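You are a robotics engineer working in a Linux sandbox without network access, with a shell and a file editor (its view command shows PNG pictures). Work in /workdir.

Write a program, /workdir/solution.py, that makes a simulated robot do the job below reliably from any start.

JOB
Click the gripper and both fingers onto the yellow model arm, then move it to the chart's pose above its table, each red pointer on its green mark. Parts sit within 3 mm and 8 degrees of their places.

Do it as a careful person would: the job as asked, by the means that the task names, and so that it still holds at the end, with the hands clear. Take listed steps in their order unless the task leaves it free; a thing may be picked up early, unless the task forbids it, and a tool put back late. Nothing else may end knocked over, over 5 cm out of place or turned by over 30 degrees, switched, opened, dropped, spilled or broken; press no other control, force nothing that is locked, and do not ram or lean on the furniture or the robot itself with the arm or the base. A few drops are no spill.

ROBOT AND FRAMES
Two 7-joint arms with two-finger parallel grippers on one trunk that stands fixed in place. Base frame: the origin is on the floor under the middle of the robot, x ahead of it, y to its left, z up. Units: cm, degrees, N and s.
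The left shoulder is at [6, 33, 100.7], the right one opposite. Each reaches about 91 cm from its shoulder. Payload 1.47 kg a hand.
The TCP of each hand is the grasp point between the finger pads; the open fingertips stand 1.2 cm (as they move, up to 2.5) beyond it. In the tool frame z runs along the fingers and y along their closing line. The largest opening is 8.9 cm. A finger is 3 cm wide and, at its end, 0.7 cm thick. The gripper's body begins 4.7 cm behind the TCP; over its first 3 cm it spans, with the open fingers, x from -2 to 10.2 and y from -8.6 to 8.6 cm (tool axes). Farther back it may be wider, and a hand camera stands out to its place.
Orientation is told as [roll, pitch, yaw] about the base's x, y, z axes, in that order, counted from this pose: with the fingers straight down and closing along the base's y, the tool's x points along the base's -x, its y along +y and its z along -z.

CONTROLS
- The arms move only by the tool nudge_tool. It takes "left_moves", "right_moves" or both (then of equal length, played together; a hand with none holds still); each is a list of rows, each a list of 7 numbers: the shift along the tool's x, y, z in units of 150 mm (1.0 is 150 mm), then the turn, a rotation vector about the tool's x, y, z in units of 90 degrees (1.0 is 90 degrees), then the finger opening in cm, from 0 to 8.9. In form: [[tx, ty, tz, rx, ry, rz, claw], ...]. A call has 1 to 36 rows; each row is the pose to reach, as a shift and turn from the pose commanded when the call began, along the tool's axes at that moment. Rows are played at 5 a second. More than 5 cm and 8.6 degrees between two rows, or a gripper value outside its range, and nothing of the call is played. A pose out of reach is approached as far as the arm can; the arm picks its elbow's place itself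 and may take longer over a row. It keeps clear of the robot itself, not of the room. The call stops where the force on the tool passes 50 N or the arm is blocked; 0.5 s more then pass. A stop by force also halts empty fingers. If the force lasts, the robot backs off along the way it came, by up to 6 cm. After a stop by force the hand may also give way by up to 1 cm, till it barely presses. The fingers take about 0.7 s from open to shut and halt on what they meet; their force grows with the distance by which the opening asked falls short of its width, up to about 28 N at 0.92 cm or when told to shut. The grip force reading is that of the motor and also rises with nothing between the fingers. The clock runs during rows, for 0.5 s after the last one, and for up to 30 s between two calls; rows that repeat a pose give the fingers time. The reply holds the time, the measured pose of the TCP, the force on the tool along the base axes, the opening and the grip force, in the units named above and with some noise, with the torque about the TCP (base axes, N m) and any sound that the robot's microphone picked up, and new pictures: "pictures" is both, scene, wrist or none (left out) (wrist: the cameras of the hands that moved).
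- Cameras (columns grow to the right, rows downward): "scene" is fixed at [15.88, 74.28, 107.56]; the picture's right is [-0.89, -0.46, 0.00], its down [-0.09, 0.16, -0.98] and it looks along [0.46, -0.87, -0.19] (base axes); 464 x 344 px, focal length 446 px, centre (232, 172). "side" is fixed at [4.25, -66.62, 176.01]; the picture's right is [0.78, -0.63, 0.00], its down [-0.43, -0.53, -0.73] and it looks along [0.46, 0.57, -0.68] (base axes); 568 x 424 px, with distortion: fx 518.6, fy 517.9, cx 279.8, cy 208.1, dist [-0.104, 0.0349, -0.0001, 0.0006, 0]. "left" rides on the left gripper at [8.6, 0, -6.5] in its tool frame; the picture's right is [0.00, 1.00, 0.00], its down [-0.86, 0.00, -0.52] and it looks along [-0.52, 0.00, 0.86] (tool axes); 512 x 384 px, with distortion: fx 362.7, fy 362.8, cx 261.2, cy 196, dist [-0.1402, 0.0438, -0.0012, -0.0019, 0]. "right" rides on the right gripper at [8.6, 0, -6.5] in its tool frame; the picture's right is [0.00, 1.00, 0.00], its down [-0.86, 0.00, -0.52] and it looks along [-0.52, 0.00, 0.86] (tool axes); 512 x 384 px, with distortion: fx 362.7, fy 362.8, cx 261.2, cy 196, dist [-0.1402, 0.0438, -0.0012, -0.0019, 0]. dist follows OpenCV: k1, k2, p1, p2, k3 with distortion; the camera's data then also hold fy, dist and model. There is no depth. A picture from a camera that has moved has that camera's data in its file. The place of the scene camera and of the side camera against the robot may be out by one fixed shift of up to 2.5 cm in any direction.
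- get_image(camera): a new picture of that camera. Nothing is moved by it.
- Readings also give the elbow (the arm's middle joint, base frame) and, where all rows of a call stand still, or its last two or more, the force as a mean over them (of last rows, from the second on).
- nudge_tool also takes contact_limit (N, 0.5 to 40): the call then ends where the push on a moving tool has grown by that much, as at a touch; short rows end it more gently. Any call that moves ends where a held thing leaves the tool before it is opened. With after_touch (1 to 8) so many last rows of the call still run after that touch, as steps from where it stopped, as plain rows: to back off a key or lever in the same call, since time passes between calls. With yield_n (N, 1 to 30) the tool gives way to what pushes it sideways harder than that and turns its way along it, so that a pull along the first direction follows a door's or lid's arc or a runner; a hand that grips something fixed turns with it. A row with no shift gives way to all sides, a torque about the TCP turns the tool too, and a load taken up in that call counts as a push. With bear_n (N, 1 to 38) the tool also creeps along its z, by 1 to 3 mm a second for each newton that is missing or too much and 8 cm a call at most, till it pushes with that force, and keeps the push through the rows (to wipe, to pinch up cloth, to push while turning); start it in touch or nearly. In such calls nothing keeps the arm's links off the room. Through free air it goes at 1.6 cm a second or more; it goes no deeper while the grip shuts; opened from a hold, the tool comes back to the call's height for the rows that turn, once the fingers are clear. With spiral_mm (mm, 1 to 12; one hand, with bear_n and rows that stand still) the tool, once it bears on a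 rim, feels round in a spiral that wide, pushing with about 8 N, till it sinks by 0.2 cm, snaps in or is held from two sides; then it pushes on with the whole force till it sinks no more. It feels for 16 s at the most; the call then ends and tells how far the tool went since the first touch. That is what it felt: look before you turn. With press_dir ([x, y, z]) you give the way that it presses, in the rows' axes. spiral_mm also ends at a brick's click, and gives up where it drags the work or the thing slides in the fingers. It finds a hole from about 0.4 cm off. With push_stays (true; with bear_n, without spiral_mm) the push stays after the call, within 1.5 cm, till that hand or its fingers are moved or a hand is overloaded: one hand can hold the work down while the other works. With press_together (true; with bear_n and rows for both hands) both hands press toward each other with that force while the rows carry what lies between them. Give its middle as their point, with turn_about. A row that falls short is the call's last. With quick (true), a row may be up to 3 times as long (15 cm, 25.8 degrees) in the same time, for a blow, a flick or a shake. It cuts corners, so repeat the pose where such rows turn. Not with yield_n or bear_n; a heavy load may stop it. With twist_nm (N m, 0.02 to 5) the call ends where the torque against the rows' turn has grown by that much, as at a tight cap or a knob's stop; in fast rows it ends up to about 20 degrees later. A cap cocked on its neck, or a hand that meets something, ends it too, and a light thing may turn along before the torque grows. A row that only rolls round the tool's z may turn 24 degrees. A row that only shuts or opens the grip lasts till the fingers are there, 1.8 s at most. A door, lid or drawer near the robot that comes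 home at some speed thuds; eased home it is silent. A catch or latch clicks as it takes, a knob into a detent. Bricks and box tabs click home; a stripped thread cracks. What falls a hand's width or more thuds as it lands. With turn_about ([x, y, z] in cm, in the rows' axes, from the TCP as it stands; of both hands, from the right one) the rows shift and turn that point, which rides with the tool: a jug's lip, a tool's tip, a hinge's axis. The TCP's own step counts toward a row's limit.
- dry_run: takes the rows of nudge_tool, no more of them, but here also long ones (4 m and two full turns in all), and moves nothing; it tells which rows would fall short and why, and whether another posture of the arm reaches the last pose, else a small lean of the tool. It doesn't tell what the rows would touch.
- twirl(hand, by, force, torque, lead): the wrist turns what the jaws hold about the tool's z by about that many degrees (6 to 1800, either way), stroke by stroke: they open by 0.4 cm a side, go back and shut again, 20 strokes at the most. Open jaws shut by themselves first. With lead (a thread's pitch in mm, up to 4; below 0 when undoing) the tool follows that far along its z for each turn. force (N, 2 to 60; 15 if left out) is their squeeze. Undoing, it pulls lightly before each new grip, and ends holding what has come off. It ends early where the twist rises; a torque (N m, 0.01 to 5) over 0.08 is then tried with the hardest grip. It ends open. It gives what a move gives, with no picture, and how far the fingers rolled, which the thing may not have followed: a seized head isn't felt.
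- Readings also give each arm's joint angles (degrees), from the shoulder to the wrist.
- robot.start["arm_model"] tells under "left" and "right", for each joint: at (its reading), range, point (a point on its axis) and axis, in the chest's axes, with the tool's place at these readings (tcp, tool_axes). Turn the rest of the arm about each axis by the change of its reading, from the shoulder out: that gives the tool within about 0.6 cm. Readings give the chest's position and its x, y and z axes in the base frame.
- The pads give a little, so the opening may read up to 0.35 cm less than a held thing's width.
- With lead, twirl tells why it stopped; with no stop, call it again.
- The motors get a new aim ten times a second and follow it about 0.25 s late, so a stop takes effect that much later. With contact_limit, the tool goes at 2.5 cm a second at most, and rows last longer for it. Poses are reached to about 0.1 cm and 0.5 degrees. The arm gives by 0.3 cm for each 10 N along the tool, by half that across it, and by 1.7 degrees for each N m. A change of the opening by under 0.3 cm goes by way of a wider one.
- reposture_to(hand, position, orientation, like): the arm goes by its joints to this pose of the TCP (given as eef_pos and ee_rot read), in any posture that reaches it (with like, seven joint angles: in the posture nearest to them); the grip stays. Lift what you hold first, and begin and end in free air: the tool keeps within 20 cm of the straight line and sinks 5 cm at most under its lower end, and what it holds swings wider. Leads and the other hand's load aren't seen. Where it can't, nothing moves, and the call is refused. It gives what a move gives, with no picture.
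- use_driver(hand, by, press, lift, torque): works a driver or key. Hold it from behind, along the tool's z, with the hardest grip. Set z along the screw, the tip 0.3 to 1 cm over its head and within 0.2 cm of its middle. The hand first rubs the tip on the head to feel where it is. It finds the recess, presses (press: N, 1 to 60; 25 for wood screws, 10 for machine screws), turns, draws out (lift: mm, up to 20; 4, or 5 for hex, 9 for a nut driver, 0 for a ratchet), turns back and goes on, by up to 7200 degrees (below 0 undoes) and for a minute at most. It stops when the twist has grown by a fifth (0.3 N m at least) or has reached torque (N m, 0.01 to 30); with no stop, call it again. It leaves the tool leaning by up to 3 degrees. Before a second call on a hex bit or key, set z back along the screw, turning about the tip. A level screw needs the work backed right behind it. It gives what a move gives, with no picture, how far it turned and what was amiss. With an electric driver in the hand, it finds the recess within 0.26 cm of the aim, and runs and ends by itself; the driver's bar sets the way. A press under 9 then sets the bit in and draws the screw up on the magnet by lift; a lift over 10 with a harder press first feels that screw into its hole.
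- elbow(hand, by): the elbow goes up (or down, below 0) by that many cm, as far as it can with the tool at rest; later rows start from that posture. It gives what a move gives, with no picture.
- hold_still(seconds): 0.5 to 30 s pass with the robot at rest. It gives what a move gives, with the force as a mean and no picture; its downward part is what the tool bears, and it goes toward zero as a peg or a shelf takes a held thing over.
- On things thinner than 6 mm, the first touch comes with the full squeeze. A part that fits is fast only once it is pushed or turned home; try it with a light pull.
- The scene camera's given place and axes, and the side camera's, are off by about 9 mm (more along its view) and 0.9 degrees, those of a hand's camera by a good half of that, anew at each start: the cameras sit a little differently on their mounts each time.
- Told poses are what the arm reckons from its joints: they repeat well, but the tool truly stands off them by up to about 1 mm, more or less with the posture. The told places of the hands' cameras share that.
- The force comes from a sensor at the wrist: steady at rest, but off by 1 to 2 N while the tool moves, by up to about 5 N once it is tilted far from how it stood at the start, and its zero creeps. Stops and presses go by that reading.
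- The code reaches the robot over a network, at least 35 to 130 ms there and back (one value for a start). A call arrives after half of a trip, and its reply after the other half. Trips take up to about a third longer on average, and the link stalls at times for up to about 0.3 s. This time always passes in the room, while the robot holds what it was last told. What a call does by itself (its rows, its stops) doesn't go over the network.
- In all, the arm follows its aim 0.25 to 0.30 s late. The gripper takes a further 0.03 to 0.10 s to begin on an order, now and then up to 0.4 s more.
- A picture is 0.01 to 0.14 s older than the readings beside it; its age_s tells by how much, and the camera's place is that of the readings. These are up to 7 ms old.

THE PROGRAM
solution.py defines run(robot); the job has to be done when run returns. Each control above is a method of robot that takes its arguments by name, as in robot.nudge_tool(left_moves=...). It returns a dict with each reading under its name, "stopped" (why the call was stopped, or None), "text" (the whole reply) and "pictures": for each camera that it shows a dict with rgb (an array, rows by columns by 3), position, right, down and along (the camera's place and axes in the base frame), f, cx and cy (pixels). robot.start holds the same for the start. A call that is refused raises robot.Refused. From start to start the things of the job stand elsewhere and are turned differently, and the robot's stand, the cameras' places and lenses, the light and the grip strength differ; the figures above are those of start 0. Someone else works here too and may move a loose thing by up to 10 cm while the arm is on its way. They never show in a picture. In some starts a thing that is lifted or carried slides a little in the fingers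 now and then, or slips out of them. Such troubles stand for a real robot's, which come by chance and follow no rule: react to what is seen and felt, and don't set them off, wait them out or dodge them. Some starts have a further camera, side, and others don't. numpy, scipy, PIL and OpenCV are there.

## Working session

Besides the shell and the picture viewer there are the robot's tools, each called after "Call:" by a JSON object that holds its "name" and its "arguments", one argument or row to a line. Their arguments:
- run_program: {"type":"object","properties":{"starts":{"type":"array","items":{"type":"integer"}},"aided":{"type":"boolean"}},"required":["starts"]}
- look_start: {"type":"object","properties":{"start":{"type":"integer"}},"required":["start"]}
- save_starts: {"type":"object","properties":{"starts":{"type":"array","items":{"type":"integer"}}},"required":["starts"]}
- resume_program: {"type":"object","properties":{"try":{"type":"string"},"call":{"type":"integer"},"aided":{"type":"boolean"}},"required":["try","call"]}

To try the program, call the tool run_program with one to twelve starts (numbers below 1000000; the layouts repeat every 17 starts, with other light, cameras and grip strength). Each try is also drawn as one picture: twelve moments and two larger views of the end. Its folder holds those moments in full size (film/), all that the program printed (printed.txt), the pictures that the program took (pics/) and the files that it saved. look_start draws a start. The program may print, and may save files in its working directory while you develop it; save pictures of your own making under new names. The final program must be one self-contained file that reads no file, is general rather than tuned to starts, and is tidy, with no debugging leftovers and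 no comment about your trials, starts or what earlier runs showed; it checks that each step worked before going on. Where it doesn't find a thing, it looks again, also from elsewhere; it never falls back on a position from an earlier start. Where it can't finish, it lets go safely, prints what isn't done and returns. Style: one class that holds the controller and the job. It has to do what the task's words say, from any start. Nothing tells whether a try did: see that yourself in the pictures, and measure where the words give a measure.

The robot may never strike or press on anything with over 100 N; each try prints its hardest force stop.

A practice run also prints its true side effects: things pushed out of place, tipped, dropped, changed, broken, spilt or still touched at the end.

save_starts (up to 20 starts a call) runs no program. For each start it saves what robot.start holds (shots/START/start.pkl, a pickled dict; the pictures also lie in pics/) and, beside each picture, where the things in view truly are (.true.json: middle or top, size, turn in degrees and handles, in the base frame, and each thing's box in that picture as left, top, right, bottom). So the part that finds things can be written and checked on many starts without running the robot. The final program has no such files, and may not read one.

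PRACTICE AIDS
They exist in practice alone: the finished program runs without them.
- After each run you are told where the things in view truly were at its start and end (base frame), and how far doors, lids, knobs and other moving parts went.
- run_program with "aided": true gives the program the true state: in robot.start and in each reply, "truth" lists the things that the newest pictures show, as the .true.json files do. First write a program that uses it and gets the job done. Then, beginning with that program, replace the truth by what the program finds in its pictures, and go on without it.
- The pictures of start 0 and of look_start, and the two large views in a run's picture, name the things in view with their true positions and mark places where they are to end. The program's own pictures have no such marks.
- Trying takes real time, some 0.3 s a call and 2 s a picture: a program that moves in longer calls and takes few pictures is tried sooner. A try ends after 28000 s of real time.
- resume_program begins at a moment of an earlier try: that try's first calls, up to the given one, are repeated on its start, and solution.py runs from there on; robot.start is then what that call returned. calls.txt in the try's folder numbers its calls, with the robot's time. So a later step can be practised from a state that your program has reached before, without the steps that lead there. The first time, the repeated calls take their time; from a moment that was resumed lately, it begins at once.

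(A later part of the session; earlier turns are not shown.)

```bash
cd /workdir/dev; cat src/z_job.py | sed -n 1,420p
```

```text
class ModelArmJob:
    """Drives the robot and does the job: look, mount the three parts, pose the model arm, check."""

    def __init__(self, robot):
        self.robot = robot
        self.reply = robot.start
        self.chains = {hand: make_chain(robot.start, hand) for hand in HANDS}
        self.aim = {hand: self.tool(hand) for hand in HANDS}
        self.claw = {hand: min(8.9, robot.start[hand + "_width"]) for hand in HANDS}
        self.lens = {hand: inv(self.tool(hand)) @ make_view(robot.start["pictures"][hand]).told for hand in HANDS}
        self.mounts = {hand: np.eye(4) for hand in HANDS}
        self.parking = {hand: parking_posture(self.chains[hand], self.posture(hand)) for hand in HANDS}
        self.random = np.random.default_rng(0)
        self.clouds = {}
        self.table = TABLE
        self.bare = np.zeros(MAP.shape[:2], bool)
        self.heights = room_heights(self.bare, 25.0, 0.0)
        self.kit = None
        self.joints = PARKED.copy()
        self.goal = np.full(5, np.nan)
        self.posed = False
        self.loose = []
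        self.held = None
        self.seated = [False] * len(PARTS)

    # ------------------------------------------------------------------------ the job

    def run(self):
        try:
            self.take_stock(self.survey(self.find_kit()))
            self.read_goal()
            for _ in range(3):
                self.mount_parts()
                self.pose_arm(self.goal)
                self.posed = self.check()
                if self.posed:
                    break
        except (RuntimeError, self.robot.Refused) as trouble:
            print("Stopped:", trouble)
        self.leave()
        missing = [f"the {kind.name} is not mounted" for (kind, _), there in zip(PARTS, self.seated) if not there]
        missing += ["the model arm is not confirmed in the chart's pose"] * (not self.posed)
        print("Not done: " + "; ".join(missing) if missing else "Done: parts mounted, all pointers on their marks.")

    def mount_parts(self):
        for _ in range(14):
            if all(self.seated):
                return
            if np.abs(self.joints - PARKED).max() > 12:
                self.pose_arm(PARKED)
            self.mount_next()
        if not all(self.seated):
            raise RuntimeError("a part could not be mounted")

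    def leave(self):
        """Sets down whatever is held and takes both hands away."""
        try:
            if self.held:
                self.put_down()
            for hand in HANDS:
                self.park(hand)
        except (RuntimeError, self.robot.Refused) as trouble:
            print("The hands are not parked:", trouble)

    # ------------------------------------------------------------------------ readings and plain moves

    def tool(self, hand):
        spin = Rotation.from_euler("xyz", self.reply[hand + "_ee_rot"], degrees=True).as_matrix()
        return frame(self.reply[hand + "_eef_pos"], spin) @ FINGERS_DOWN

    def posture(self, hand):
        return np.array(self.reply[hand + "_joint angles"], float)

    def width(self, hand):
        return self.reply[hand + "_width"]

    def heard(self, sound):
        return any(line.startswith("heard") and sound in line for line in self.reply["text"].splitlines())

    def note(self, hand, reply, aim):
        """Takes in a move's reply; tells whether the move went through."""
        self.reply = reply
        through = not reply["stopped"] and "out of reach" not in reply["text"]
        self.aim[hand] = aim if through else self.tool(hand)
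        return through

    def move(self, hand, poses, step=2.0, angle=5.0, rest=0, **options):
        """Moves the tool through the poses on straight lines; tells whether it got there."""
        rows = interpolate([self.aim[hand], *poses], step, angle)[1:]
        rows += rows[-1:] * rest
        while rows:
            batch, rows = rows[:36], rows[36:]
            moves = [[*(difference(self.aim[hand], pose) / ([15] * 3 + [90] * 3)).tolist(), float(self.claw[hand])]
                     for pose in batch]
            if not self.note(hand, self.robot.nudge_tool(**{hand + "_moves": moves}, **options), batch[-1]):
                return False
        return True

    def set_claw(self, hand, opening):
        if abs(opening - self.claw[hand]) > 0.01:
            self.claw[hand] = opening
            self.move(hand, [self.aim[hand]], rest=2)

    def grip(self, hand, width):
        """Shuts the fingers; tells whether they hold something that wide."""
        self.set_claw(hand, 0.0)
        return -0.35 < self.width(hand) - width < 0.3

    # ------------------------------------------------------------------------ keeping clear of things

    def part_pose(self, index, joints=None):
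        return link_frames(self.kit, self.joints if joints is None else joints)[4] @ PARTS[index][1]

    def model_solids(self, joints=None):
        """The model arm with the parts that are on it."""
        solids = kit_solids(self.kit, self.joints if joints is None else joints)
        for index in np.flatnonzero(self.seated):
            solids += placed(self.part_pose(index, joints), PARTS[index][0].solids)
        return solids

    def obstacles(self, joints=None, without=None):
        if self.kit is None:
            return []
        solids = self.model_solids(joints) + placed(self.kit @ shift(z=-GROUND_SPARE), [BOARD])
        for thing in self.loose:
            solids += placed(thing.pose, thing.kind.solids) if thing is not without else []
        return solids

    def cloud(self, opening, load):
        """Points on the hand and on what it holds, each with the distance that it is to keep."""
        key = round(opening, 1)
        if key not in self.clouds:
            solids = hand_solids(key)
            tips = surface(solids[:2] + [solids[8], solids[13]], 0.5)
            rest = surface(solids[2:8] + solids[9:13] + solids[14:], 1.2)
            self.clouds[key] = np.r_[tips, rest], np.r_[np.zeros(len(tips)), np.full(len(rest), 0.45)]
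        points, radii = self.clouds[key]
        if load:
            extra = surface(load, 0.7)
            return np.r_[points, extra], np.r_[radii, np.zeros(len(extra))]
        return points, radii

    def room_for(self, points, radii, solids):
        """The least clearance in each row of points, counted up to 3 cm."""
        room = points[..., 2] - self.table + GROUND_SPARE - on_map(self.heights, points) - radii
        radii = np.broadcast_to(radii, room.shape)
        lows, highs = (points - radii[..., None]).min(-2) - 3, (points + radii[..., None]).max(-2) + 3
        for s in solids:
            span = np.abs(s.pose[:3, :3]) @ s.half
            near = ((s.pose[:3, 3] + span > lows) & (s.pose[:3, 3] - span < highs)).all(-1)
            if near.any():
                room[near] = np.minimum(room[near], distance(points[near], [s]) - radii[near])
        return np.minimum(room.min(-1), 3.0)

    def hand_room(self, tools, opening, solids, load=None):
        points, radii = self.cloud(opening, load)
        return self.room_for(apply(np.asarray(tools), points), radii, solids)

    def arm_room(self, hand, postures, solids, other_posture):
        """Clearance of the arm's links from the room, from the other arm and from the robot's own columns."""
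        balls, radii = arm_balls(self.chains[hand], postures)
        others = arm_balls(self.chains[OTHER[hand]], other_posture[None])[0][0]
        columns = [self.chains[side].points[0] - drop * Z for side in HANDS for drop in (8, 16, 24)]
        fixed, fixed_radii = np.r_[others, columns], np.r_[radii, np.full(6, 7.0)]
        apart = np.linalg.norm(balls[:, 3:, None] - fixed, axis=-1) - radii[3:, None] - fixed_radii - 1.5
        own = np.linalg.norm(balls[:, 8:, None] - balls[:, None, :3], axis=-1) - radii[8:, None] - radii[:3]
        room = self.room_for(balls[:, 3:11], radii[3:11], solids)
        return np.minimum(room, np.minimum(apart.min((1, 2)), own.min((1, 2))))

    def choose(self, options, extra=None, enough=3):
        """The options (hand, path, cost) whose paths an arm can follow, the best first, each with its posture.

        extra gives an option's further cost, such as that of the steps after it.
        """
        options, solids, found = sorted(options, key=lambda option: option.cost), self.obstacles(), []
        for first in range(0, len(options), 16):
            batch = options[first:first + 16]
            if len(found) >= enough and batch[0].cost + 1.0 > min(option.total for option in found):
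                break
            for hand in HANDS:
                mine, chain = [option for option in batch if option.hand == hand], self.chains[hand]
                if not mine:
                    continue
                solved = solve_postures(chain, np.array([option.path[0] for option in mine]), self.posture(hand))
                for option, postures, costs in zip(mine, *solved):
                    postures = postures[np.isfinite(costs)]
                    if not len(postures):
                        continue
                    trails, costs = follow(chain, postures, interpolate(option.path, 4.0, 10.0))
                    room = self.arm_room(hand, trails.reshape(-1, 7), solids, self.parking[OTHER[hand]])
                    costs = costs + np.abs(postures - self.posture(hand)).max(1) / 200
                    costs[room.reshape(len(postures), -1).min(1) < 0.5] = np.inf
                    option.posture, option.total = postures[costs.argmin()], option.cost + costs.min()
                    if extra and np.isfinite(option.total):
                        option.total += extra(option)
                    if np.isfinite(option.total):
                        found.append(option)
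        return sorted(found, key=lambda option: option.total)

    def route(self, hand, goal):
        """Corner postures of a clear way through joint space, or None."""
        chain, start, solids = self.chains[hand], self.posture(hand), self.obstacles()
        load = placed(self.held.grip, self.held.kind.solids) if self.held and self.held.hand == hand else None

        def room(postures):
            return np.minimum(self.hand_room(forward(chain, postures)[0], self.width(hand), solids, load),
                              self.arm_room(hand, postures, solids, self.posture(OTHER[hand])))

        ends = np.array([start, goal])
        end_tools, end_room = forward(chain, ends)[0], room(ends)

        def clear(corners):
            for step in (12.0, 1.5):
                postures = straight(corners, step)
                places = forward(chain, postures)[0][:, :3, 3]
                from_ends = np.linalg.norm(places[:, None] - end_tools[:, :3, 3], axis=-1)
                if (room(postures) < np.minimum(2.0, (end_room - 0.1 + 0.12 * from_ends).min(1))).any():
                    return False
                if load and places[:, 0].min() < min(end_tools[:, 0, 3].min(), self.kit[0, 3] - 18) - 2:
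                    return False
            return True

        def eased(spread):
            """Both end postures with the tool raised and drawn back."""
            moved = end_tools.copy()
            moved[:, :3, 3] += self.random.uniform(0, spread, (2, 1)) * (Z - 0.7 * end_tools[:, :3, 2])
            moved[:, :3, 3] += self.random.normal(0, spread / 4, (2, 3)) - spread / 5 * X
            postures = ends
            for _ in range(6):
                postures = np.clip(postures + joint_step(chain, postures, moved, 0.01)[0], chain.low + 12, chain.high - 12)
            return postures

        if clear(ends):
            return ends
        for spread in (6, 10, 14, 18, 24, 30):
            tries = []
            for _ in range(12):
                a, b = eased(spread)
                between = (a + b) / 2 + self.random.normal(0, spread, 7) + [0, -spread, 0, 0, 0, 0, 0]
                between = np.clip(between, chain.low + 12, chain.high - 12)
                tries += [[start, a, goal], [start, b, goal], [start, a, b, goal], [start, a, between, b, goal]]
            for corners in sorted(tries, key=lambda corners: len(straight(corners))):
                if clear(corners):
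                    return np.array(corners)
        return None

    def travel(self, hand, posture, goal):
        """Takes the arm by its joints, along a clear way, to that posture at the goal pose."""
        corners = self.route(hand, posture)
        if corners is None:
            return False
        postures = np.concatenate([np.linspace(a, b, int(np.abs(b - a).max() / 70) + 2)[1:]
                                   for a, b in zip(corners, corners[1:])])
        for posture, pose in zip(postures, [*forward(self.chains[hand], postures)[0][:-1], goal]):
            try:
                reply = self.robot.reposture_to(hand=hand, position=pose[:3, 3].tolist(), like=posture.tolist(),
                                                orientation=[float(a) for a in roll_pitch_yaw(pose @ FINGERS_DOWN)])
            except self.robot.Refused:
                return False
            if not self.note(hand, reply, pose) or self.lost():
                return False
        return True

    def park(self, hand):
        posture = self.parking[hand]
        for _ in range(4):
            if np.abs(self.posture(hand) - posture).max() < 12:
                return
            if self.travel(hand, posture, forward(self.chains[hand], posture[None])[0][0]):
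                return
        raise RuntimeError(f"the {hand} arm found no way to its parking place")

    def reach(self, choices):
        """Takes a hand to the start of the first choice that it can get to, and gives that choice."""
        for choice in choices[:6]:
            self.park(OTHER[choice.hand])
            if self.travel(choice.hand, choice.posture, choice.path[0]):
                return choice
            if self.lost():
                break
        return None

    # ------------------------------------------------------------------------ looking

    def picture(self, hand):
        """Lets the hand come to rest and takes a picture with its camera."""
        self.move(hand, [self.aim[hand]])
        view = make_view(self.robot.get_image(camera=hand)["pictures"][hand], hand, self.tool(hand), self.width(hand))
        view.pose = view.told @ self.mounts[hand]
        return view

    def look(self, eye, target, hands=HANDS, liked_roll=None):
        """A picture of the target from that place, or from the nearest one that a hand can get to."""
        options = []
        for hand in hands:
            busy = 0.0 if np.abs(self.posture(hand) - self.parking[hand]).max() > 12 else 0.7
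            for move in (0 * X, -5 * X, 5 * Z, 5 * Z - 8 * X, 8 * Z + 6 * X):
                along = unit(np.subtract(target, eye + move))
                down = unit(np.cross(along, Y))
                camera = frame(eye + move, np.column_stack([np.cross(down, along), down, along]))
                rolls = np.arange(-180, 180, 30)
                poses = [camera @ turn(Z, -roll - (liked_roll or 0)) @ turn(X, -5) @ inv(self.lens[hand] @ self.mounts[hand])
                         for roll in rolls]
                options += [SimpleNamespace(hand=hand, path=[pose], cost=busy + np.linalg.norm(move) / 3
                                            + abs(roll) / (150 if liked_roll is None else 30))
                            for pose, roll, room in zip(poses, rolls, self.hand_room(poses, 8.9, self.obstacles()))
                            if room > 1.5]
        choice = self.reach(self.choose(options))
        if not choice:
            return []
        self.set_claw(choice.hand, 8.9)
        return [self.picture(choice.hand)]

    def find_kit(self):
        """Finds the pegboard that the model arm stands on; gives the view that showed it."""
        views = [make_view(self.robot.start["pictures"][hand], hand, self.tool(hand), self.width(hand)) for hand in HANDS]
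        for hand in HANDS:
            self.move(hand, [shift(z=max(0.0, 112 - self.tool(hand)[2, 3])) @ self.aim[hand]], step=3.0)
        places = [(30, 14), (30, -12), (22, -35), (22, 38), (42, 10)]
        while True:
            for view in views:
                covered = silhouette(view, own_fingers(view), 6)
                lattice = hole_lattice(dark_dots(view, TABLE + 1, (20, -60), (90, 60), covered))
                kit, score = match_board(view, *lattice, covered) if lattice else (None, 0)
                if score > 0.35:
                    self.kit = kit
                    self.map_room([view])
                    return view
            if not places:
                raise RuntimeError("the model arm's board was not found")
            x, y = places.pop(0)
            views = self.look(np.array([x - 4, y, 120]), (x + 20, y * 0.7, TABLE), liked_roll=0)

    def sweep(self):
        """Views of the board and of the table round it, from both hands."""
        views = []
        for hand, stations in SURVEY.items():
            for eye, target, roll in stations:
                new = self.look(apply(self.kit, eye), apply(self.kit, target), [hand], roll)
                self.map_room(new)
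                views += new
        return views

    def survey(self, first_view):
        """Sweeps the table, and calibrates the hands' cameras on the board's holes."""
        views = self.sweep()
        for whole_board in (True, False):
            sightings = [(view, *holes) for view in [first_view, *views] for holes in [board_holes(view, self.kit, self.joints)]
                         if holes and (not whole_board or (np.ptp(holes[0], axis=0)[:2] / PITCH > np.add(HOLES, -1.5)).all())]
            if any(sum(view.hand == hand for view, _, _ in sightings) < 2 - whole_board for hand in HANDS):
                raise RuntimeError("the board was not seen well enough")
            self.kit, self.mounts = calibrate(sightings, self.kit)
            for view in [first_view, *views]:
                view.pose = view.told @ self.mounts[view.hand]
        self.table = self.kit[2, 3] - 1
        self.bare[:] = False
        self.map_room([first_view, *views])
        return views

    def map_room(self, views):
        self.bare |= distance(MAP + 0.5 * Z, placed(self.kit, [BOARD])) < 1.5
        for view in views:
            self.bare |= bare_table(view, self.kit, self.joints)
        self.heights = room_heights(self.bare, self.kit[0, 3] - 18, self.kit[1, 3] + 18)

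    # ------------------------------------------------------------------------ keeping track of the loose things

    def unaccounted(self, kind):
        """How many things of that kind are neither mounted, held nor known on the table."""
        known = [thing.kind for thing in self.loose + [self.held] if thing]
        known += [part for (part, _), there in zip(PARTS, self.seated) if there]
        return (2 if kind is FINGER else 1) - sum(other is kind for other in known)

    def spot(self, views, kind, rest, low, high):
        """Things of that kind and rest that the views show between the corners, the clearest first."""
        solids, found = self.obstacles(), []
        board = apply(self.kit @ BOARD.pose, outline(BOARD, 1.0)[0])[:, :2]
        levels = [(low, high, self.table), (np.maximum(low, board.min(0)), np.minimum(high, board.max(0)), self.table + 1)]
        for merit, pose in sorted((guess for a, b, level in levels if (b > a).all()
                                   for guess in guesses(views, kind, rest, a, b, level)), key=lambda guess: -guess[0]):
            ring = middle(kind, pose) + outline(cylinder(np.eye(4), kind.solids[0].half.max() + 1.8, 1), 0.7)[0]
            free = distance(surface(placed(pose, kind.solids[:1]), 0.5), solids).min() > -0.3
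            if len(found) < 4 and merit > 0.26 and free and on_map(self.bare, ring).mean() > 0.72:
                pose, share = settle(views, kind, pose, solids)
                if share > 0.3 and stands_out(views, kind, pose, solids):
                    found.append(SimpleNamespace(kind=kind, pose=pose, merit=merit + share, failures=0))
        return found

    def take_stock(self, views, place=None):
        """Adds the things that are unaccounted for, as far as the views show them (near that place)."""
        low, high = (place[:2] - 15, place[:2] + 15) if place is not None else self.kit[:2, 3] + [[-30, -52], [24, 26]]
        for view in views:
            view.covered = silhouette(view, own_fingers(view) + self.model_solids()[len(FIXTURE):], 2)
        for kind in (GRIPPER, STAND, FINGER):
            if self.unaccounted(kind) > 0:
                found = [thing for rest in kind.rests[:3] for thing in self.spot(views, kind, rest, low, high)]
                for thing in sorted(found, key=lambda thing: -thing.merit):
                    free = distance(surface(placed(thing.pose, kind.solids[:1]), 0.5), self.obstacles()).min() > -0.3
                    if self.unaccounted(kind) > 0 and free:
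                        self.loose.append(thing)

    def search_near(self, place):
        """Looks at that place of the table from three sides for whatever is unaccounted for."""
        target = np.array([*place[:2], self.table])
        views = [view for side in ((-16, 0, 30), (-5, 15, 30), (-5, -15, 30)) for view in self.look(target + side, target)]
        self.map_room(views)
        self.forget_moved(views)
        self.take_stock(views, target)

    def forget_moved(self, views):
        """Forgets the things that the views should show and don't; gives the places where they were."""
        places = []
        for thing in list(self.loose):
            others = self.obstacles(without=thing)
            corners = surface(placed(thing.pose, thing.kind.solids[:1]), 1.0)
            showing = [view for view, row in zip(views, colours_at(views, corners, others)) if np.isfinite(row).mean() > 0.8]
            if showing and not refine(showing, thing.kind, thing.pose, others)[1] > 0.25:
                self.loose = [other for other in self.loose if other is not thing]
```

```bash
cd /workdir/dev; cat src/z_job.py | sed -n 420,730p
```

```text
                self.loose = [other for other in self.loose if other is not thing]
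                places.append(thing.pose[:3, 3])
        return places

    def find_again(self, kind):
        """Sweeps the table anew, then looks closer all round the kit, till a thing of that kind is known."""
        views = self.sweep()
        self.forget_moved(views)
        self.take_stock(views)
        for place in [(6, 12), (8, -12), (-20, 14), (-20, -12), (-14, -38), (4, -36)]:
            if any(thing.kind is kind for thing in self.loose):
                return
            self.search_near(apply(self.kit, (*place, 0)))
        if not any(thing.kind is kind for thing in self.loose):
            raise RuntimeError(f"the {kind.name} was not found")

    # ------------------------------------------------------------------------ picking up and setting down

    def pick_options(self, thing, floor):
        """Ways to take the thing from the table with the pads above that plane of its own frame."""
        kind, others, options = thing.kind, self.obstacles(without=thing), []
        ground = (thing.pose[2, :3], lowest(drawn(kind, thing.pose)) + 0.2 - thing.pose[2, 3])
        for grasp in grasps(kind, [ground, floor]):
            tool = thing.pose @ grasp.pose
            lean = np.degrees(np.arccos(np.clip(-tool[2, 2], -1, 1)))
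            if lean > 62 or abs(tool[2, 1]) > 0.1:
                continue
            for spare in (2.2, 1.2):
                room = self.hand_room([tool @ shift(z=-back) for back in (0, 1, 2, 3.5, 5, 7, 9)], grasp.width + spare, others)
                if room.min() > 0.3:
                    cost = grasp.cost + (lean / 40) ** 2 + (2.2 - spare) + 1.5 * max(0, 1.0 - room[1:].min())
                    options += [SimpleNamespace(hand=hand, path=[tool @ shift(z=-9), tool], cost=cost + 0.2 * grasp.width,
                                                thing=thing, grasp=grasp, opening=grasp.width + spare) for hand in HANDS]
                    break
        return options

    def pick(self, choices):
        """Takes up a thing as one of the choices says, with a close look before each step toward it."""
        choice = self.reach(choices)
        if not choice:
            return False
        hand, thing, views = choice.hand, choice.thing, []
        self.set_claw(hand, choice.opening)
        others, expected = self.obstacles(without=thing), thing.pose
        for back in (3.0, 0.0):
            views.append(self.picture(hand))
            thing.pose, share = refine(views, thing.kind, thing.pose, others, (0.15, 0.15, 0.05, 4), (7, 4, 2.5, 1.5))
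            far, turned = gap(expected, thing.pose)
            still = refine(views[-1:], thing.kind, thing.pose, others, (0.02, 0.02, 0.02, 1), (2,))[1]
            if still < 0.25 or far > 0.7 or turned > 15 or not self.move(
                    hand, [thing.pose @ choice.grasp.pose @ shift(z=-back)], step=0.5, contact_limit=6):
                break
        else:
            if self.grip(hand, choice.grasp.width):
                self.loose = [other for other in self.loose if other is not thing]
                self.held = SimpleNamespace(hand=hand, kind=thing.kind, grip=inv(self.tool(hand)) @ thing.pose,
                                            width=self.width(hand), opening=choice.opening)
                self.move(hand, [shift(z=0.8) @ self.aim[hand], shift(z=0.8) @ self.aim[hand] @ shift(z=-7)], step=1.0)
                return True
            self.set_claw(hand, choice.opening)
        self.move(hand, [choice.path[0]], step=1.0)
        self.loose = [other for other in self.loose if other is not thing]
        self.search_near(expected[:3, 3])
        return False

    def lost(self):
        return self.held is not None and abs(self.width(self.held.hand) - self.held.width) > 0.5

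    def release(self, away):
        """Opens the hand and draws it back."""
        hand, opening, self.held = self.held.hand, self.held.opening, None
        self.set_claw(hand, opening)
        self.move(hand, [self.aim[hand] @ shift(z=-away)], step=1.0)

    def recover(self):
        """After a part has left the fingers: looks for it under the hand."""
        place = self.tool(self.held.hand)[:3, 3]
        self.release(0.0)
        self.search_near(place)

    def put_down(self):
        """Sets the held part on a free spot of the table, resting as handily as the grip allows."""
        held, solids, options = self.held, self.obstacles(), []
        spots = apply(self.kit, [(x, y, -1) for x in (-20, -12, -4) for y in (-6, -14, 2, -28, 10)])
        for rank, rest in enumerate(held.kind.rests):
            for roll in range(0, 360, 90):
                pose = resting(held.kind, rest @ turn(Z, roll))
                tool = pose @ inv(held.grip)
                if tool[2, 2] > -0.45 or lowest(placed(tool, pad_solids(held.opening))) < 0.05:
                    continue
                for spot in spots[distance(spots + Z, solids) > 4.5][:4]:
                    for yaw in range(0, 360, 45):
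                        end = shift(*spot) @ turn(Z, yaw) @ tool
                        path = [shift(z=5) @ end, end, end @ shift(z=-6)]
                        if self.hand_room(path, held.opening, solids).min() > 0.25:
                            options.append(SimpleNamespace(hand=held.hand, path=path, cost=2 * rank + 1 + tool[2, 2]))
        choice = None if self.lost() else self.reach(self.choose(options))
        if self.lost():
            return self.recover()
        if not choice:
            raise RuntimeError(f"no place was found to set the {held.kind.name} down")
        self.move(held.hand, [shift(z=-0.6) @ choice.path[1]], step=0.2, contact_limit=3)
        self.release(6.0)
        self.search_near(choice.path[1][:3, 3])

    # ------------------------------------------------------------------------ mounting the parts

    def seat_options(self, hand, kind, grip, width):
        """Ways to bring a part that is held like that onto a free seat."""
        solids, options = self.obstacles(), []
        for index, (part, _) in enumerate(PARTS):
            for k in range(kind.symmetry * (part is kind and not self.seated[index])):
                spin = turn(Z, 360 / kind.symmetry * k)
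                seat = self.part_pose(index) @ spin
                path = [seat @ shift(z=3) @ inv(grip), seat @ inv(grip), seat @ inv(grip) @ shift(z=-3.5)]
                room = min(self.hand_room(interpolate(path[:2], 1.0), width, solids).min(),
                           self.hand_room(interpolate(path[1:], 1.0), width + 1.2, solids).min())
                if room > 0.2:
                    options.append(SimpleNamespace(hand=hand, path=path, cost=0.8 * index, index=index, spin=spin))
        return options

    def mount_next(self):
        """One attempt to fetch a part that is still loose and to seat it."""
        kind = PARTS[self.seated.index(False)][0]
        if not any(thing.kind is kind for thing in self.loose):
            self.find_again(kind)
        things, costs = [thing for thing in self.loose if thing.kind is kind], {}

        def seating(option):
            grip = inv(option.grasp.pose)
            key = (option.hand, option.grasp.width, *np.round(grip[:3, 2:], 1).ravel())
            if key not in costs:
                choices = self.choose(self.seat_options(option.hand, kind, grip, option.grasp.width))
                costs[key] = choices[0].total if choices else np.inf
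            return costs[key]

        for thing in sorted(things, key=lambda thing: np.linalg.norm(thing.pose[:2, 3] - self.kit[:2, 3])):
            choices = self.choose(self.pick_options(thing, (Z, 0.5)), seating)
            if choices:
                return self.pick(choices) and self.seat()
        self.shift_part(things)

    def shift_part(self, things):
        """Turns a part over, or moves it into the open, where no grip on it leads to its seat."""
        for rank in range(len(things[0].kind.rests)):
            options = []
            for thing, roll in [(thing, roll) for thing in things for roll in range(0, 360, 90)]:
                pose = resting(thing.kind, thing.kind.rests[rank] @ turn(Z, roll))
                options += [option for option in self.pick_options(thing, (pose[2, :3], 0.3 - pose[2, 3]))
                            if (pose @ option.grasp.pose)[2, 2] < -0.55]
            choices = self.choose(options)
            if choices:
                return self.pick(choices) and self.put_down()
        raise RuntimeError(f"the {things[0].kind.name} cannot be gripped where it is")

    def measure_grip(self, view):
        """Updates where the part sits between the pads, in which it may have slid or turned."""
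        held = self.held

        def fitted(start, spread, reaches):
            def moved(v):
                return shift(v[0], 0, v[1] + 1.5) @ turn(Y, v[2]) @ shift(z=-1.5) @ start

            values, shares = fit_edges([view], lambda v: drawn(held.kind, view.tool @ moved(v)), spread, (), reaches)
            return moved(values), np.nan_to_num(shares[0])

        held.grip, share = fitted(held.grip, (0.04, 0.04, 0.7), (4, 2.5, 1.5))
        return share

    def measure_seat(self, view, index):
        """The seat's pose as this view has it."""
        others = self.obstacles() + placed(view.tool @ self.held.grip, self.held.kind.solids)

        def frames(v):
            return link_frames(shift(*v[:3]) @ self.kit, self.joints + [0, 0, 0, v[3], v[4]])

        def head(v):
            wrist, flange = frames(v)[3:]
            if index == 0:
                return placed(wrist, LINKS[3][:1]) + placed(flange, LINKS[4])
            return drawn(GRIPPER, flange)

        values, _ = fit_edges([view], head, (0.08, 0.08, 0.05, 0.5, 1.0), others, (8, 5, 3, 2, 1.5))
        return frames(values)[4] @ PARTS[index][1]

    def seat(self):
        """Carries the held part to its seat and presses it home, feeling round the seat if it doesn't go in."""
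        held, hand = self.held, self.held.hand
        choice = None if self.lost() else self.reach(self.choose(self.seat_options(hand, held.kind, held.grip, held.width)))
        for aside in FEELING if choice else []:
            view = self.picture(hand)
            if self.lost():
                break
            self.measure_grip(view)
            seat = self.measure_seat(view, choice.index) @ choice.spin
            home = shift(*aside[0] * unit(np.cross(seat[:3, 2], view.tool[:3, 1])) + aside[1] * view.tool[:3, 1]) @ seat

            def tool_at(height):
                return home @ shift(z=height) @ inv(held.grip)

            self.move(hand, [tool_at(1.3)], step=0.5, rest=1, contact_limit=5)
            self.move(hand, [tool_at(-0.2)], step=0.1, contact_limit=6)
            snapped = self.heard("snap")
            if not snapped and not self.lost() and (inv(home) @ self.tool(hand) @ held.grip)[2, 3] < 0.45:
                self.move(hand, [tool_at(-0.6)], step=0.08, contact_limit=12)
                snapped = self.heard("snap")
            if snapped:
                self.release(3.5)
                self.seated[choice.index] = True
                return self.confirm([self.picture(hand)])
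            self.move(hand, [tool_at(3.0)], step=0.7)
        self.put_down()

    def confirm(self, views):
        """Checks that the views show the mounted parts in their places, and takes note of those that are gone."""
        for index in np.flatnonzero(self.seated):
            kind, pose = PARTS[index][0], self.part_pose(index)
            _, shares = fit_edges(views, lambda v: drawn(kind, pose @ shift(*v)), (0.08,) * 3, self.obstacles(), (4, 2.5, 1.5))
            if mean_share(shares) < 0.2:
                self.seated[index] = False
        if not self.seated[0]:
            self.seated = [False] * len(PARTS)

    # ------------------------------------------------------------------------ posing the model arm

    def inspect(self, number=2):
        """Views the model arm from its dials' side and measures its joints."""
        turret, views = link_frames(self.kit, self.joints)[0], []
        centre = apply(inv(turret), np.mean([link_frames(self.kit, self.joints)[k][:3, 3] for k in (1, 2, 4)], axis=0))
        for side in [(-26, 12, 16), (-27, -10, 13), (-18, 20, 22), (-20, 0, 26)][:number]:
            views += self.look(apply(turret, centre + side), apply(turret, centre))

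        def arm(joints):
            flange = link_frames(self.kit, joints)[4]
            parts = [s for (kind, seat), there in zip(PARTS, self.seated) if there for s in drawn(kind, flange @ seat)]
            return kit_solids(self.kit, joints)[len(FIXTURE):] + parts

        values, shares = fit_edges(views, lambda v: arm(self.joints + v), (3, 3, 3, 5, 5), placed(self.kit, FIXTURE))
        if not mean_share(shares) > 0.3:
            raise RuntimeError("the model arm is not seen where it should be")
        self.joints = self.joints + values
        return views

    def read_goal(self):
        """Takes the pose to reach from the green marks on the dials."""
        for number in (2, 4):
            turns = green_marks(self.inspect(number), self.kit, self.joints, self.obstacles())
            self.goal = np.where(np.isfinite(self.goal), self.goal, DETENT * np.round((self.joints + turns) / DETENT))
            if np.isfinite(self.goal).all():
                return
        raise RuntimeError("the green marks were not all seen")

    def turn_joints(self, goal, link, holds):
        """Grips the link by one of the holds and leads it along while the joints go to the goal."""
        start, options = self.joints, []
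        steps = [start + (goal - start) * share for share in np.linspace(0, 1, int(np.abs(goal - start).max() / 4) + 2)]
        for hold in holds:
            tools = [link_frames(self.kit, joints)[link] @ hold.pose for joints in steps]
            way_in, way_out = ([tool @ shift(z=-back) for back in (5, 3, 1.5, 0)] for tool in (tools[0], tools[-1]))
            rooms = [self.hand_room(way, hold.width + 2, self.obstacles(joints)).min()
                     for way, joints in ((way_in, start), (way_out, goal))]
            rooms += [self.hand_room([tool], hold.width + 1, self.obstacles(joints))[0]
                      for tool, joints in list(zip(tools, steps))[::4]]
            if min(rooms) > 0.25:
                options += [SimpleNamespace(hand=hand, path=[way_in[0], *tools[::3], tools[-1], way_out[0]], cost=hold.cost,
                                            tools=tools, width=hold.width) for hand in HANDS]
        choice = self.reach(self.choose(options))
        if not choice:
            return False
        hand = choice.hand
        self.set_claw(hand, choice.width + 2)
        if self.move(hand, choice.tools[:1], step=0.5, contact_limit=6) and self.grip(hand, choice.width):
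            self.move(hand, choice.tools[1:], rest=2, contact_limit=25)
            self.joints = steps[int(np.argmin([sum(np.divide(gap(tool, self.tool(hand)), (1, 5))) for tool in choice.tools]))]
        self.set_claw(hand, choice.width + 2)
        self.move(hand, [self.aim[hand] @ shift(z=-5)], step=1.0)
        return True

    def pose_arm(self, goal):
        """Twists the flange by the gripper, then leads the other four joints by the wrist's housing."""
        for _ in range(3):
            if abs(goal[4] - self.joints[4]) > 3 and self.seated[0]:
                holds = [SimpleNamespace(pose=hold.pose, width=hold.width, cost=hold.cost + 1 + hold.pose[2, 2])
                         for hold in grasps(GRIPPER, [(Z, 0.5)]) if hold.width < 3]
                self.turn_joints(np.r_[self.joints[:4], goal[4]], 4, holds)
            if np.abs(goal - self.joints)[:4].max() > 3:
                holds = [SimpleNamespace(pose=turn(X, roll) @ SIDEWAYS @ turn(Z, spin) @ turn(Y, lean)
                                         @ shift(z=-0.1 - fingertip(3.0) - 1.5 * abs(np.sin(np.radians(lean)))),
                                         width=3.0, cost=abs(roll) / 15 + abs(lean) / 10)
                         for spin in (0, 180) for roll in (0, -15, 15) for lean in (0, -20, 20)]
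                self.turn_joints(np.r_[goal[:4], self.joints[4]], 3, holds)
            self.views = self.inspect()
            if np.abs(goal - self.joints).max() <= 3:
                return

    def check(self):
        """Whether the latest views show all parts in place and every pointer on its mark."""
        self.confirm(self.views)
        turns = green_marks(self.views, self.kit, self.joints, self.obstacles())
        if not np.isfinite(turns).all():
            turns = green_marks(self.inspect(4), self.kit, self.joints, self.obstacles())
        return all(self.seated) and np.abs(self.goal - self.joints).max() <= 4 and not (np.abs(turns) > 12).any()
```

```bash
cd /workdir/dev; cat src/a_head.py src/b_geom.py src/c_shapes.py
```

```text
from functools import lru_cache
from types import SimpleNamespace

import cv2
import numpy as np
from scipy.optimize import least_squares
from scipy.spatial import cKDTree
from scipy.spatial.transform import Rotation

X, Y, Z = np.eye(3)
HANDS = ("left", "right")
OTHER = {"left": "right", "right": "left"}


# ---------------------------------------------------------------------------- poses and solids

def unit(v):
    return np.asarray(v, float) / np.linalg.norm(v, axis=-1, keepdims=True)


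def frame(origin=(0, 0, 0), axes=np.eye(3)):
    pose = np.eye(4)
    pose[:3, :3], pose[:3, 3] = axes, origin
    return pose


def shift(x=0.0, y=0.0, z=0.0):
    return frame((x, y, z))


def turn(axis, degrees):
    return frame(axes=Rotation.from_rotvec(np.radians(degrees) * np.asarray(axis)).as_matrix())


def small_move(step):
    """The pose for a shift (cm) and a rotation vector (degrees)."""
    return frame(step[:3], Rotation.from_rotvec(np.radians(step[3:6])).as_matrix())


def inv(pose):
    return np.linalg.inv(pose)


def apply(pose, points):
    return np.asarray(points, float) @ np.swapaxes(pose[..., :3, :3], -1, -2) + (
        pose[:3, 3] if pose.ndim == 2 else pose[..., None, :3, 3])


def difference(a, b):
    """Shift (cm) and rotation vector (degrees) from pose a to pose b, in the axes of a."""
    step = inv(a) @ b
    return np.r_[step[:3, 3], np.degrees(Rotation.from_matrix(step[:3, :3]).as_rotvec())]


def gap(a, b):
    step = difference(a, b)
    return np.linalg.norm(step[:3]), np.linalg.norm(step[3:])


def roll_pitch_yaw(pose):
    yaw = np.degrees(np.arctan2(pose[1, 0], pose[0, 0]))
    rest = turn(Z, -yaw) @ pose
    return [np.degrees(np.arctan2(-rest[1, 2], rest[1, 1])), np.degrees(np.arctan2(-rest[2, 0], rest[0, 0])), yaw]


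def interpolate(poses, step=2.0, angle=5.0):
    """The poses with enough others between them."""
    out = [poses[0]]
    for a, b in zip(poses, poses[1:]):
        far, turned = gap(a, b)
        count = int(max(1, np.ceil(far / step - 1e-6), np.ceil(turned / angle - 1e-6)))
        out += [a @ small_move(difference(a, b) * k / count) for k in range(1, count + 1)]
    return out


def solid(pose, size, radius=0.0):
    """A box whose edges along z are rounded; this also gives cylinders and links."""
    return SimpleNamespace(pose=pose, half=np.asarray(size, float) / 2, radius=radius)


def cylinder(pose, radius, length):
    return solid(pose, (2 * radius, 2 * radius, length), radius)


def bar(a, b, width, depth):
    """A bar with round ends from a to b, both in the y-z plane; its depth lies along x."""
    along = unit(np.subtract(b, a))
    pose = frame(np.add(a, b) / 2, np.column_stack([along, np.cross(X, along), X]))
    return solid(pose, (np.linalg.norm(np.subtract(b, a)) + width, width, depth), width / 2)


def placed(pose, solids):
    return [solid(pose @ s.pose, 2 * s.half, s.radius) for s in solids]


def distance(points, solids):
    """Signed distance of each point to the nearest solid."""
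    points = np.asarray(points, np.float32)
    nearest = np.full(points.shape[:-1], 1e3, np.float32)
    for s in solids:
        pose = s.pose.astype(np.float32)
        d = np.abs((points - pose[:3, 3]) @ pose[:3, :3]) - (s.half - s.radius * (X + Y)).astype(np.float32)
        x, y, z = d[..., 0], d[..., 1], d[..., 2]
        flat = np.hypot(np.maximum(x, 0), np.maximum(y, 0)) + np.minimum(np.maximum(x, y), 0) - np.float32(s.radius)
        full = np.hypot(np.maximum(flat, 0), np.maximum(z, 0)) + np.minimum(np.maximum(flat, z), 0)
        np.minimum(nearest, full, out=nearest)
    return nearest


def hidden(eye, points, solids, spare=0.05):
    """Whether a solid lies on the line of sight from the eye to each point."""
    points = np.asarray(points, float)
    blocked = np.zeros(len(points), bool)
    end = 1 - spare / np.linalg.norm(points - eye, axis=1)
    for s in solids:
        start = (eye - s.pose[:3, 3]) @ s.pose[:3, :3]
        ray = (points - eye) @ s.pose[:3, :3] + 1e-12
        one, other = (-s.half - start) / ray, (s.half - start) / ray
        enter = np.maximum(np.minimum(one, other).max(1), 0)
        leave = np.minimum(np.maximum(one, other).min(1), end)
        hit = np.flatnonzero((enter < leave) & ~blocked)
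        if s.radius > 0.35 and len(hit):
            share = enter[hit, None] + (leave - enter)[hit, None] * np.linspace(0.05, 0.95, 9)
            inside = distance(eye + share[..., None] * (points[hit] - eye)[:, None], [s])
            hit = hit[inside.min(1) < -0.01]
        blocked[hit] = True
    return blocked


def outline(s, spacing):
    """Points round the solid's cross-section, with their outward normals."""
    return rounded_rectangle(*(s.half[:2] - s.radius), s.radius, spacing)


@lru_cache(maxsize=None)
def rounded_rectangle(a, b, r, spacing):
    points, normals = [], []
    for k, (reach, side) in enumerate([(a, b), (b, a), (a, b), (b, a)]):
        out = turn(Z, 90 * k)[:3, 0]
        along = np.cross(Z, out)
        count = int(np.ceil(2 * side / spacing - 1e-6))
        for t in (np.arange(count) + 0.5) / max(count, 1):
            points.append(out * (reach + r) + along * side * (2 * t - 1))
            normals.append(out)
        count = int(round(r * np.pi / 2 / spacing))
        for t in (np.arange(count) + 0.5) / max(count, 1) * np.pi / 2:
            normals.append(out * np.cos(t) + along * np.sin(t))
            points.append(out * reach + along * side + r * normals[-1])
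    return np.array(points), np.array(normals)


def contours(solids, eye, spacing):
    """Points on the edges and silhouettes that the solids turn toward the eye, with the edges' directions."""
    points, directions = [], []
    for s in solids:
        local = (eye - s.pose[:3, 3]) @ s.pose[:3, :3]
        rim, normals = outline(s, spacing)
        facing = ((local - rim) * normals).sum(1) > 0
        lines = []
        for end in (-1, 1):
            shown = facing | (end * local[2] > s.half[2])
            lines.append((rim[shown] + end * s.half[2] * Z, np.cross(Z, normals[shown])))
        count = int(np.ceil(2 * s.half[2] / spacing))
        heights = ((np.arange(count) + 0.5) * 2 / count - 1)[:, None] * s.half[2] * Z
        for quadrant in np.array([[1, 1], [-1, 1], [-1, -1], [1, -1]]):
            corner = quadrant * (s.half[:2] - s.radius)
            away = local[:2] - corner
            if s.radius == 0:
                feet = [corner] if (away * quadrant > 0).any() else []
            else:
                swing = np.arccos(min(1.0, s.radius / (np.linalg.norm(away) + 1e-9)))
                outs = [np.array([np.cos(a), np.sin(a)]) for a in np.arctan2(away[1], away[0]) + [-swing, swing]]
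                feet = [corner + s.radius * out for out in outs if (out * quadrant > 0).all()]
            lines += [(heights + [*foot, 0], np.tile(Z, (count, 1))) for foot in feet]
        points += [apply(s.pose, line) for line, _ in lines]
        directions += [along @ s.pose[:3, :3].T for _, along in lines]
    return np.concatenate(points), np.concatenate(directions)


def surface(solids, spacing):
    """Points spread over the solids' surfaces, corners included."""
    clouds = []
    for s in solids:
        grid = np.meshgrid(*[np.linspace(-h, h, int(np.ceil(2 * h / spacing)) + 1) for h in s.half])
        points = np.stack(grid, -1).reshape(-1, 3)
        points = points[(np.abs(points) > s.half - 1e-6).any(1)]
        core = np.clip(points[:, :2], s.radius - s.half[:2], s.half[:2] - s.radius)
        beyond = np.linalg.norm(points[:, :2] - core, axis=1, keepdims=True)
        points[:, :2] = core + (points[:, :2] - core) * np.minimum(1, s.radius / np.maximum(beyond, 1e-9))
        clouds.append(apply(s.pose, points))
    cloud = np.concatenate(clouds)
    return cloud[distance(cloud, solids) > -0.1]


# ---------------------------------------------------------------------------- the robot's hand

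def fingertip(opening):
    """How far the fingertips stand beyond the TCP."""
    return np.sqrt(5.5 ** 2 - (opening / 2 - 0.9) ** 2) - 3.0


def pad_solids(opening):
    return [solid(shift(0, side * (opening / 2 + 0.34), fingertip(opening) - 2), (3.0, 0.68, 4.0)) for side in (-1, 1)]


def hand_solids(opening):
    """The gripper with its camera, in the tool frame."""
    half, tip = opening / 2, fingertip(opening)
    swing = np.arcsin((half - 0.9) / 5.5) + 0.5
    solids = pad_solids(opening) + [
        solid(shift(z=-6.85), (6.0, 10.2, 4.3), 1.2),
        solid(shift(z=-12), (7.5, 10.0, 6.0), 2.5),
        cylinder(shift(z=-19), 4.0, 8.0),
        solid(shift(-4.3, 0, -10), (2.8, 3.2, 3.8)),
        solid(shift(9.2, 0, -8.2) @ turn(Y, -31), (2.7, 2.7, 2.7)),
        solid(shift(5.9, 0, -10.8) @ turn(Y, -33), (5.6, 1.2, 1.2))]
    for side in (-1, 1):
        joint = (0, side * (half + 1.1), tip - 4.3)
        knuckle = (0, side * (3.5 + 4.7 * np.sin(swing)), -9.1 + 4.7 * np.cos(swing))
        solids += [solid(shift(0, side * (half + 0.95), tip - 2.7), (1.7, 0.7, 3.4)),
                   bar(joint, (0, side * 2.0, -7.6), 1.5, 2.9),
                   bar(joint, (0, side * (half + 2.6), tip - 6.1), 1.7, 1.5),
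                   bar((0, side * (half + 2.6), tip - 6.1), knuckle, 1.3, 1.4),
                   bar(knuckle, (0, side * 3.5, -9.1), 1.3, 1.4)]
    return solids


# ---------------------------------------------------------------------------- the teaching kit
# The kit's frame lies on the board's top, on the turret's axis; the arm's joint axes run along its x at turret 0.

PITCH = 1.275
HOLES = (14, 21)
FIRST_HOLE = np.array([-12.98, -19.93, 0.0])
BOARD = solid(shift(-4.7, -7.2, -0.5), (19, 28, 1))
PARKED = np.array([30.0, -60.0, 120.0, -60.0, 0.0])
DETENT = 30.0
SIDEWAYS = turn(Y, 90)


def link_frames(kit, joints):
    """Frames of the turret, boom, forearm, wrist and flange."""
    turret = kit @ turn(Z, joints[0])
    boom = turret @ shift(z=8.5) @ turn(X, joints[1])
    forearm = boom @ shift(z=12) @ turn(X, joints[2])
    wrist = forearm @ shift(z=12) @ turn(X, joints[3])
    flange = wrist @ shift(-1, 0, 3.4) @ turn(Z, joints[4])
    return [turret, boom, forearm, wrist, flange]


FIXTURE = [
    cylinder(shift(z=1.7), 4.3, 3.4),
    solid(turn(Z, -30) @ shift(-1, -18, 1.05), (7.4, 2.8, 2.1)),
    cylinder(turn(Z, -30) @ shift(-1, -18, 3.8), 0.45, 3.6)]
LINKS = [
    [cylinder(shift(z=4.2), 3.05, 1.4), solid(shift(1.45, 0, 6.5), (2.3, 4.0, 4.0)),
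     cylinder(shift(1.45, 0, 8.5) @ SIDEWAYS, 2.3, 2.3)],
    [bar((-1, 0, -0.2), (-1, 0, 11.8), 4.2, 2.4), cylinder(shift(-2.35, 0, 0) @ SIDEWAYS, 1.7, 0.3),
     cylinder(shift(-2.35, 0, 12) @ SIDEWAYS, 1.5, 0.3)],
    [bar((1.35, 0, -0.23), (1.35, 0, 11.77), 3.35, 2.2), cylinder(shift(-2.35, 0, 12) @ SIDEWAYS, 1.2, 0.3)],
    [cylinder(shift(-1, 0, 0) @ SIDEWAYS, 1.5, 2.4), cylinder(shift(-1, 0, 1.7), 1.15, 1.4)],
    [cylinder(shift(z=-0.5), 1.7, 1.0), solid(shift(z=0.35), (0.95, 1.64, 0.7))]]


# Each joint's dial: the link that bears its red pointer, the dial's middle and axis, and the way from there to
# the pointer. The joint's angle grows as the green mark's angle about that axis shrinks.
DIALS = [(0, (0, 0, 3.42), Z, (0, -3.7, 0)), (1, (-2.52, 0, 0), X, (0, 0, 1.25)), (1, (-2.52, 0, 12), -X, (0, 0, -1.1)),
         (3, (-2.52, 0, 0), X, (0, 0, 0.88)), (3, (-1, 0, 2.9), -Z, (-1.72, 0, 0))]


def kit_solids(kit, joints):
    solids = placed(kit, FIXTURE)
    for pose, link in zip(link_frames(kit, joints), LINKS):
        solids += placed(pose, link)
    return solids


# Each loose thing: its solids, the marks on them, how often it looks the same in a turn about its z, and the ways
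# in which it can rest, from the handiest on. A part's origin is the point that comes to lie on its seat.
FINGER_SEATS = [shift(0, side * 1.3, 2.5) for side in (-1, 1)]
GRIPPER = SimpleNamespace(
    name="gripper", solids=[solid(shift(z=1.25), (2.6, 4.8, 2.5), 0.3)],
    marks=[cylinder(seat, 0.34, 0.02) for seat in FINGER_SEATS],
    symmetry=2, rests=[np.eye(4), turn(Y, 90), turn(X, 90), turn(Y, 180)])
FINGER = SimpleNamespace(
    name="finger", solids=[solid(shift(z=1.42), (1.2, 1.2, 2.84)), cylinder(shift(z=-0.4), 0.3, 0.8)],
    marks=[solid(shift(z=2.99), (0.82, 0.82, 0.02))],
    symmetry=4, rests=[np.eye(4), turn(X, 90), turn(X, 180)])
STAND = SimpleNamespace(
    name="parts block", solids=[solid(shift(z=0.9), (4.8, 9.0, 1.8))], marks=[], symmetry=2, rests=[np.eye(4)])
PARTS = [(GRIPPER, np.eye(4))] + [(FINGER, seat) for seat in FINGER_SEATS]
# Where to try a seat, one after the other: so far along the pads, and so far across them.
FEELING = [(0, 0), (0, 0), (0.13, 0), (-0.13, 0), (0.06, 0.12), (-0.06, -0.12), (-0.06, 0.12), (0.06, -0.12),
           (0.26, 0), (-0.26, 0), (0.39, 0), (-0.39, 0)]


def drawn(kind, pose):
    return placed(pose, kind.solids + kind.marks)


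def middle(kind, pose):
    return apply(pose, kind.solids[0].pose[:3, 3])


def lowest(solids):
    return min(s.pose[2, 3] - np.abs(s.pose[2, :3]) @ s.half for s in solids)


def resting(kind, rest):
    """The thing's pose when it rests that way with its body over the origin."""
    return shift(*-middle(kind, rest)[:2], -lowest(drawn(kind, rest))) @ rest


def grasps(kind, floors):
    """Ways to grip the thing with the pads above the floors, which are planes (normal, height) in its frame."""
    half, centre = kind.solids[0].half, middle(kind, np.eye(4))
    side, depth = (v.ravel() for v in np.meshgrid(np.arange(-1.5, 1.51, 0.1), np.arange(-1.2, 1.51, 0.1)))
    found = []
    for closing in (X, -X, Y, -Y) + (Z, -Z) * (kind is GRIPPER):
        width = 2 * abs(closing @ half)
        face = (np.indices((9, 9, 9)).reshape(3, -1).T - 4) / 4.5 * half
        face = face[abs(face @ closing) < 1e-6]
        for tilt in range(0, 360, 15):
            approach = turn(closing, tilt)[:3, :3] @ np.roll(abs(closing), 1)
            across = np.cross(closing, approach)
            tips = centre + side[:, None] * across + depth[:, None] * approach
            allowed = depth + abs(approach) @ half < 3.9
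            for normal, height in floors:
                dip = 1.5 * abs(normal @ across) + (width / 2 + 0.7) * abs(normal @ closing) + 4 * max(0, normal @ approach)
                allowed &= tips @ normal - dip >= height
            bearing = (np.clip(0.5 + (1.5 - abs(face @ across - side[:, None])) / 0.3, 0, 1)
                       * np.clip(0.5 + (depth[:, None] - face @ approach) / 0.3, 0, 1)).mean(1)
            area = np.where(allowed, bearing * 8 * half.prod() / width, 0)
            best = np.argmax(area - 0.15 * abs(side) - 0.1 * depth)
            if area[best] > 1.3:
                pose = frame(tips[best] - fingertip(width) * approach, np.column_stack([across, closing, approach]))
                found.append(SimpleNamespace(pose=pose, width=width, cost=max(0.0, 2.6 - area[best])))
    return found
```

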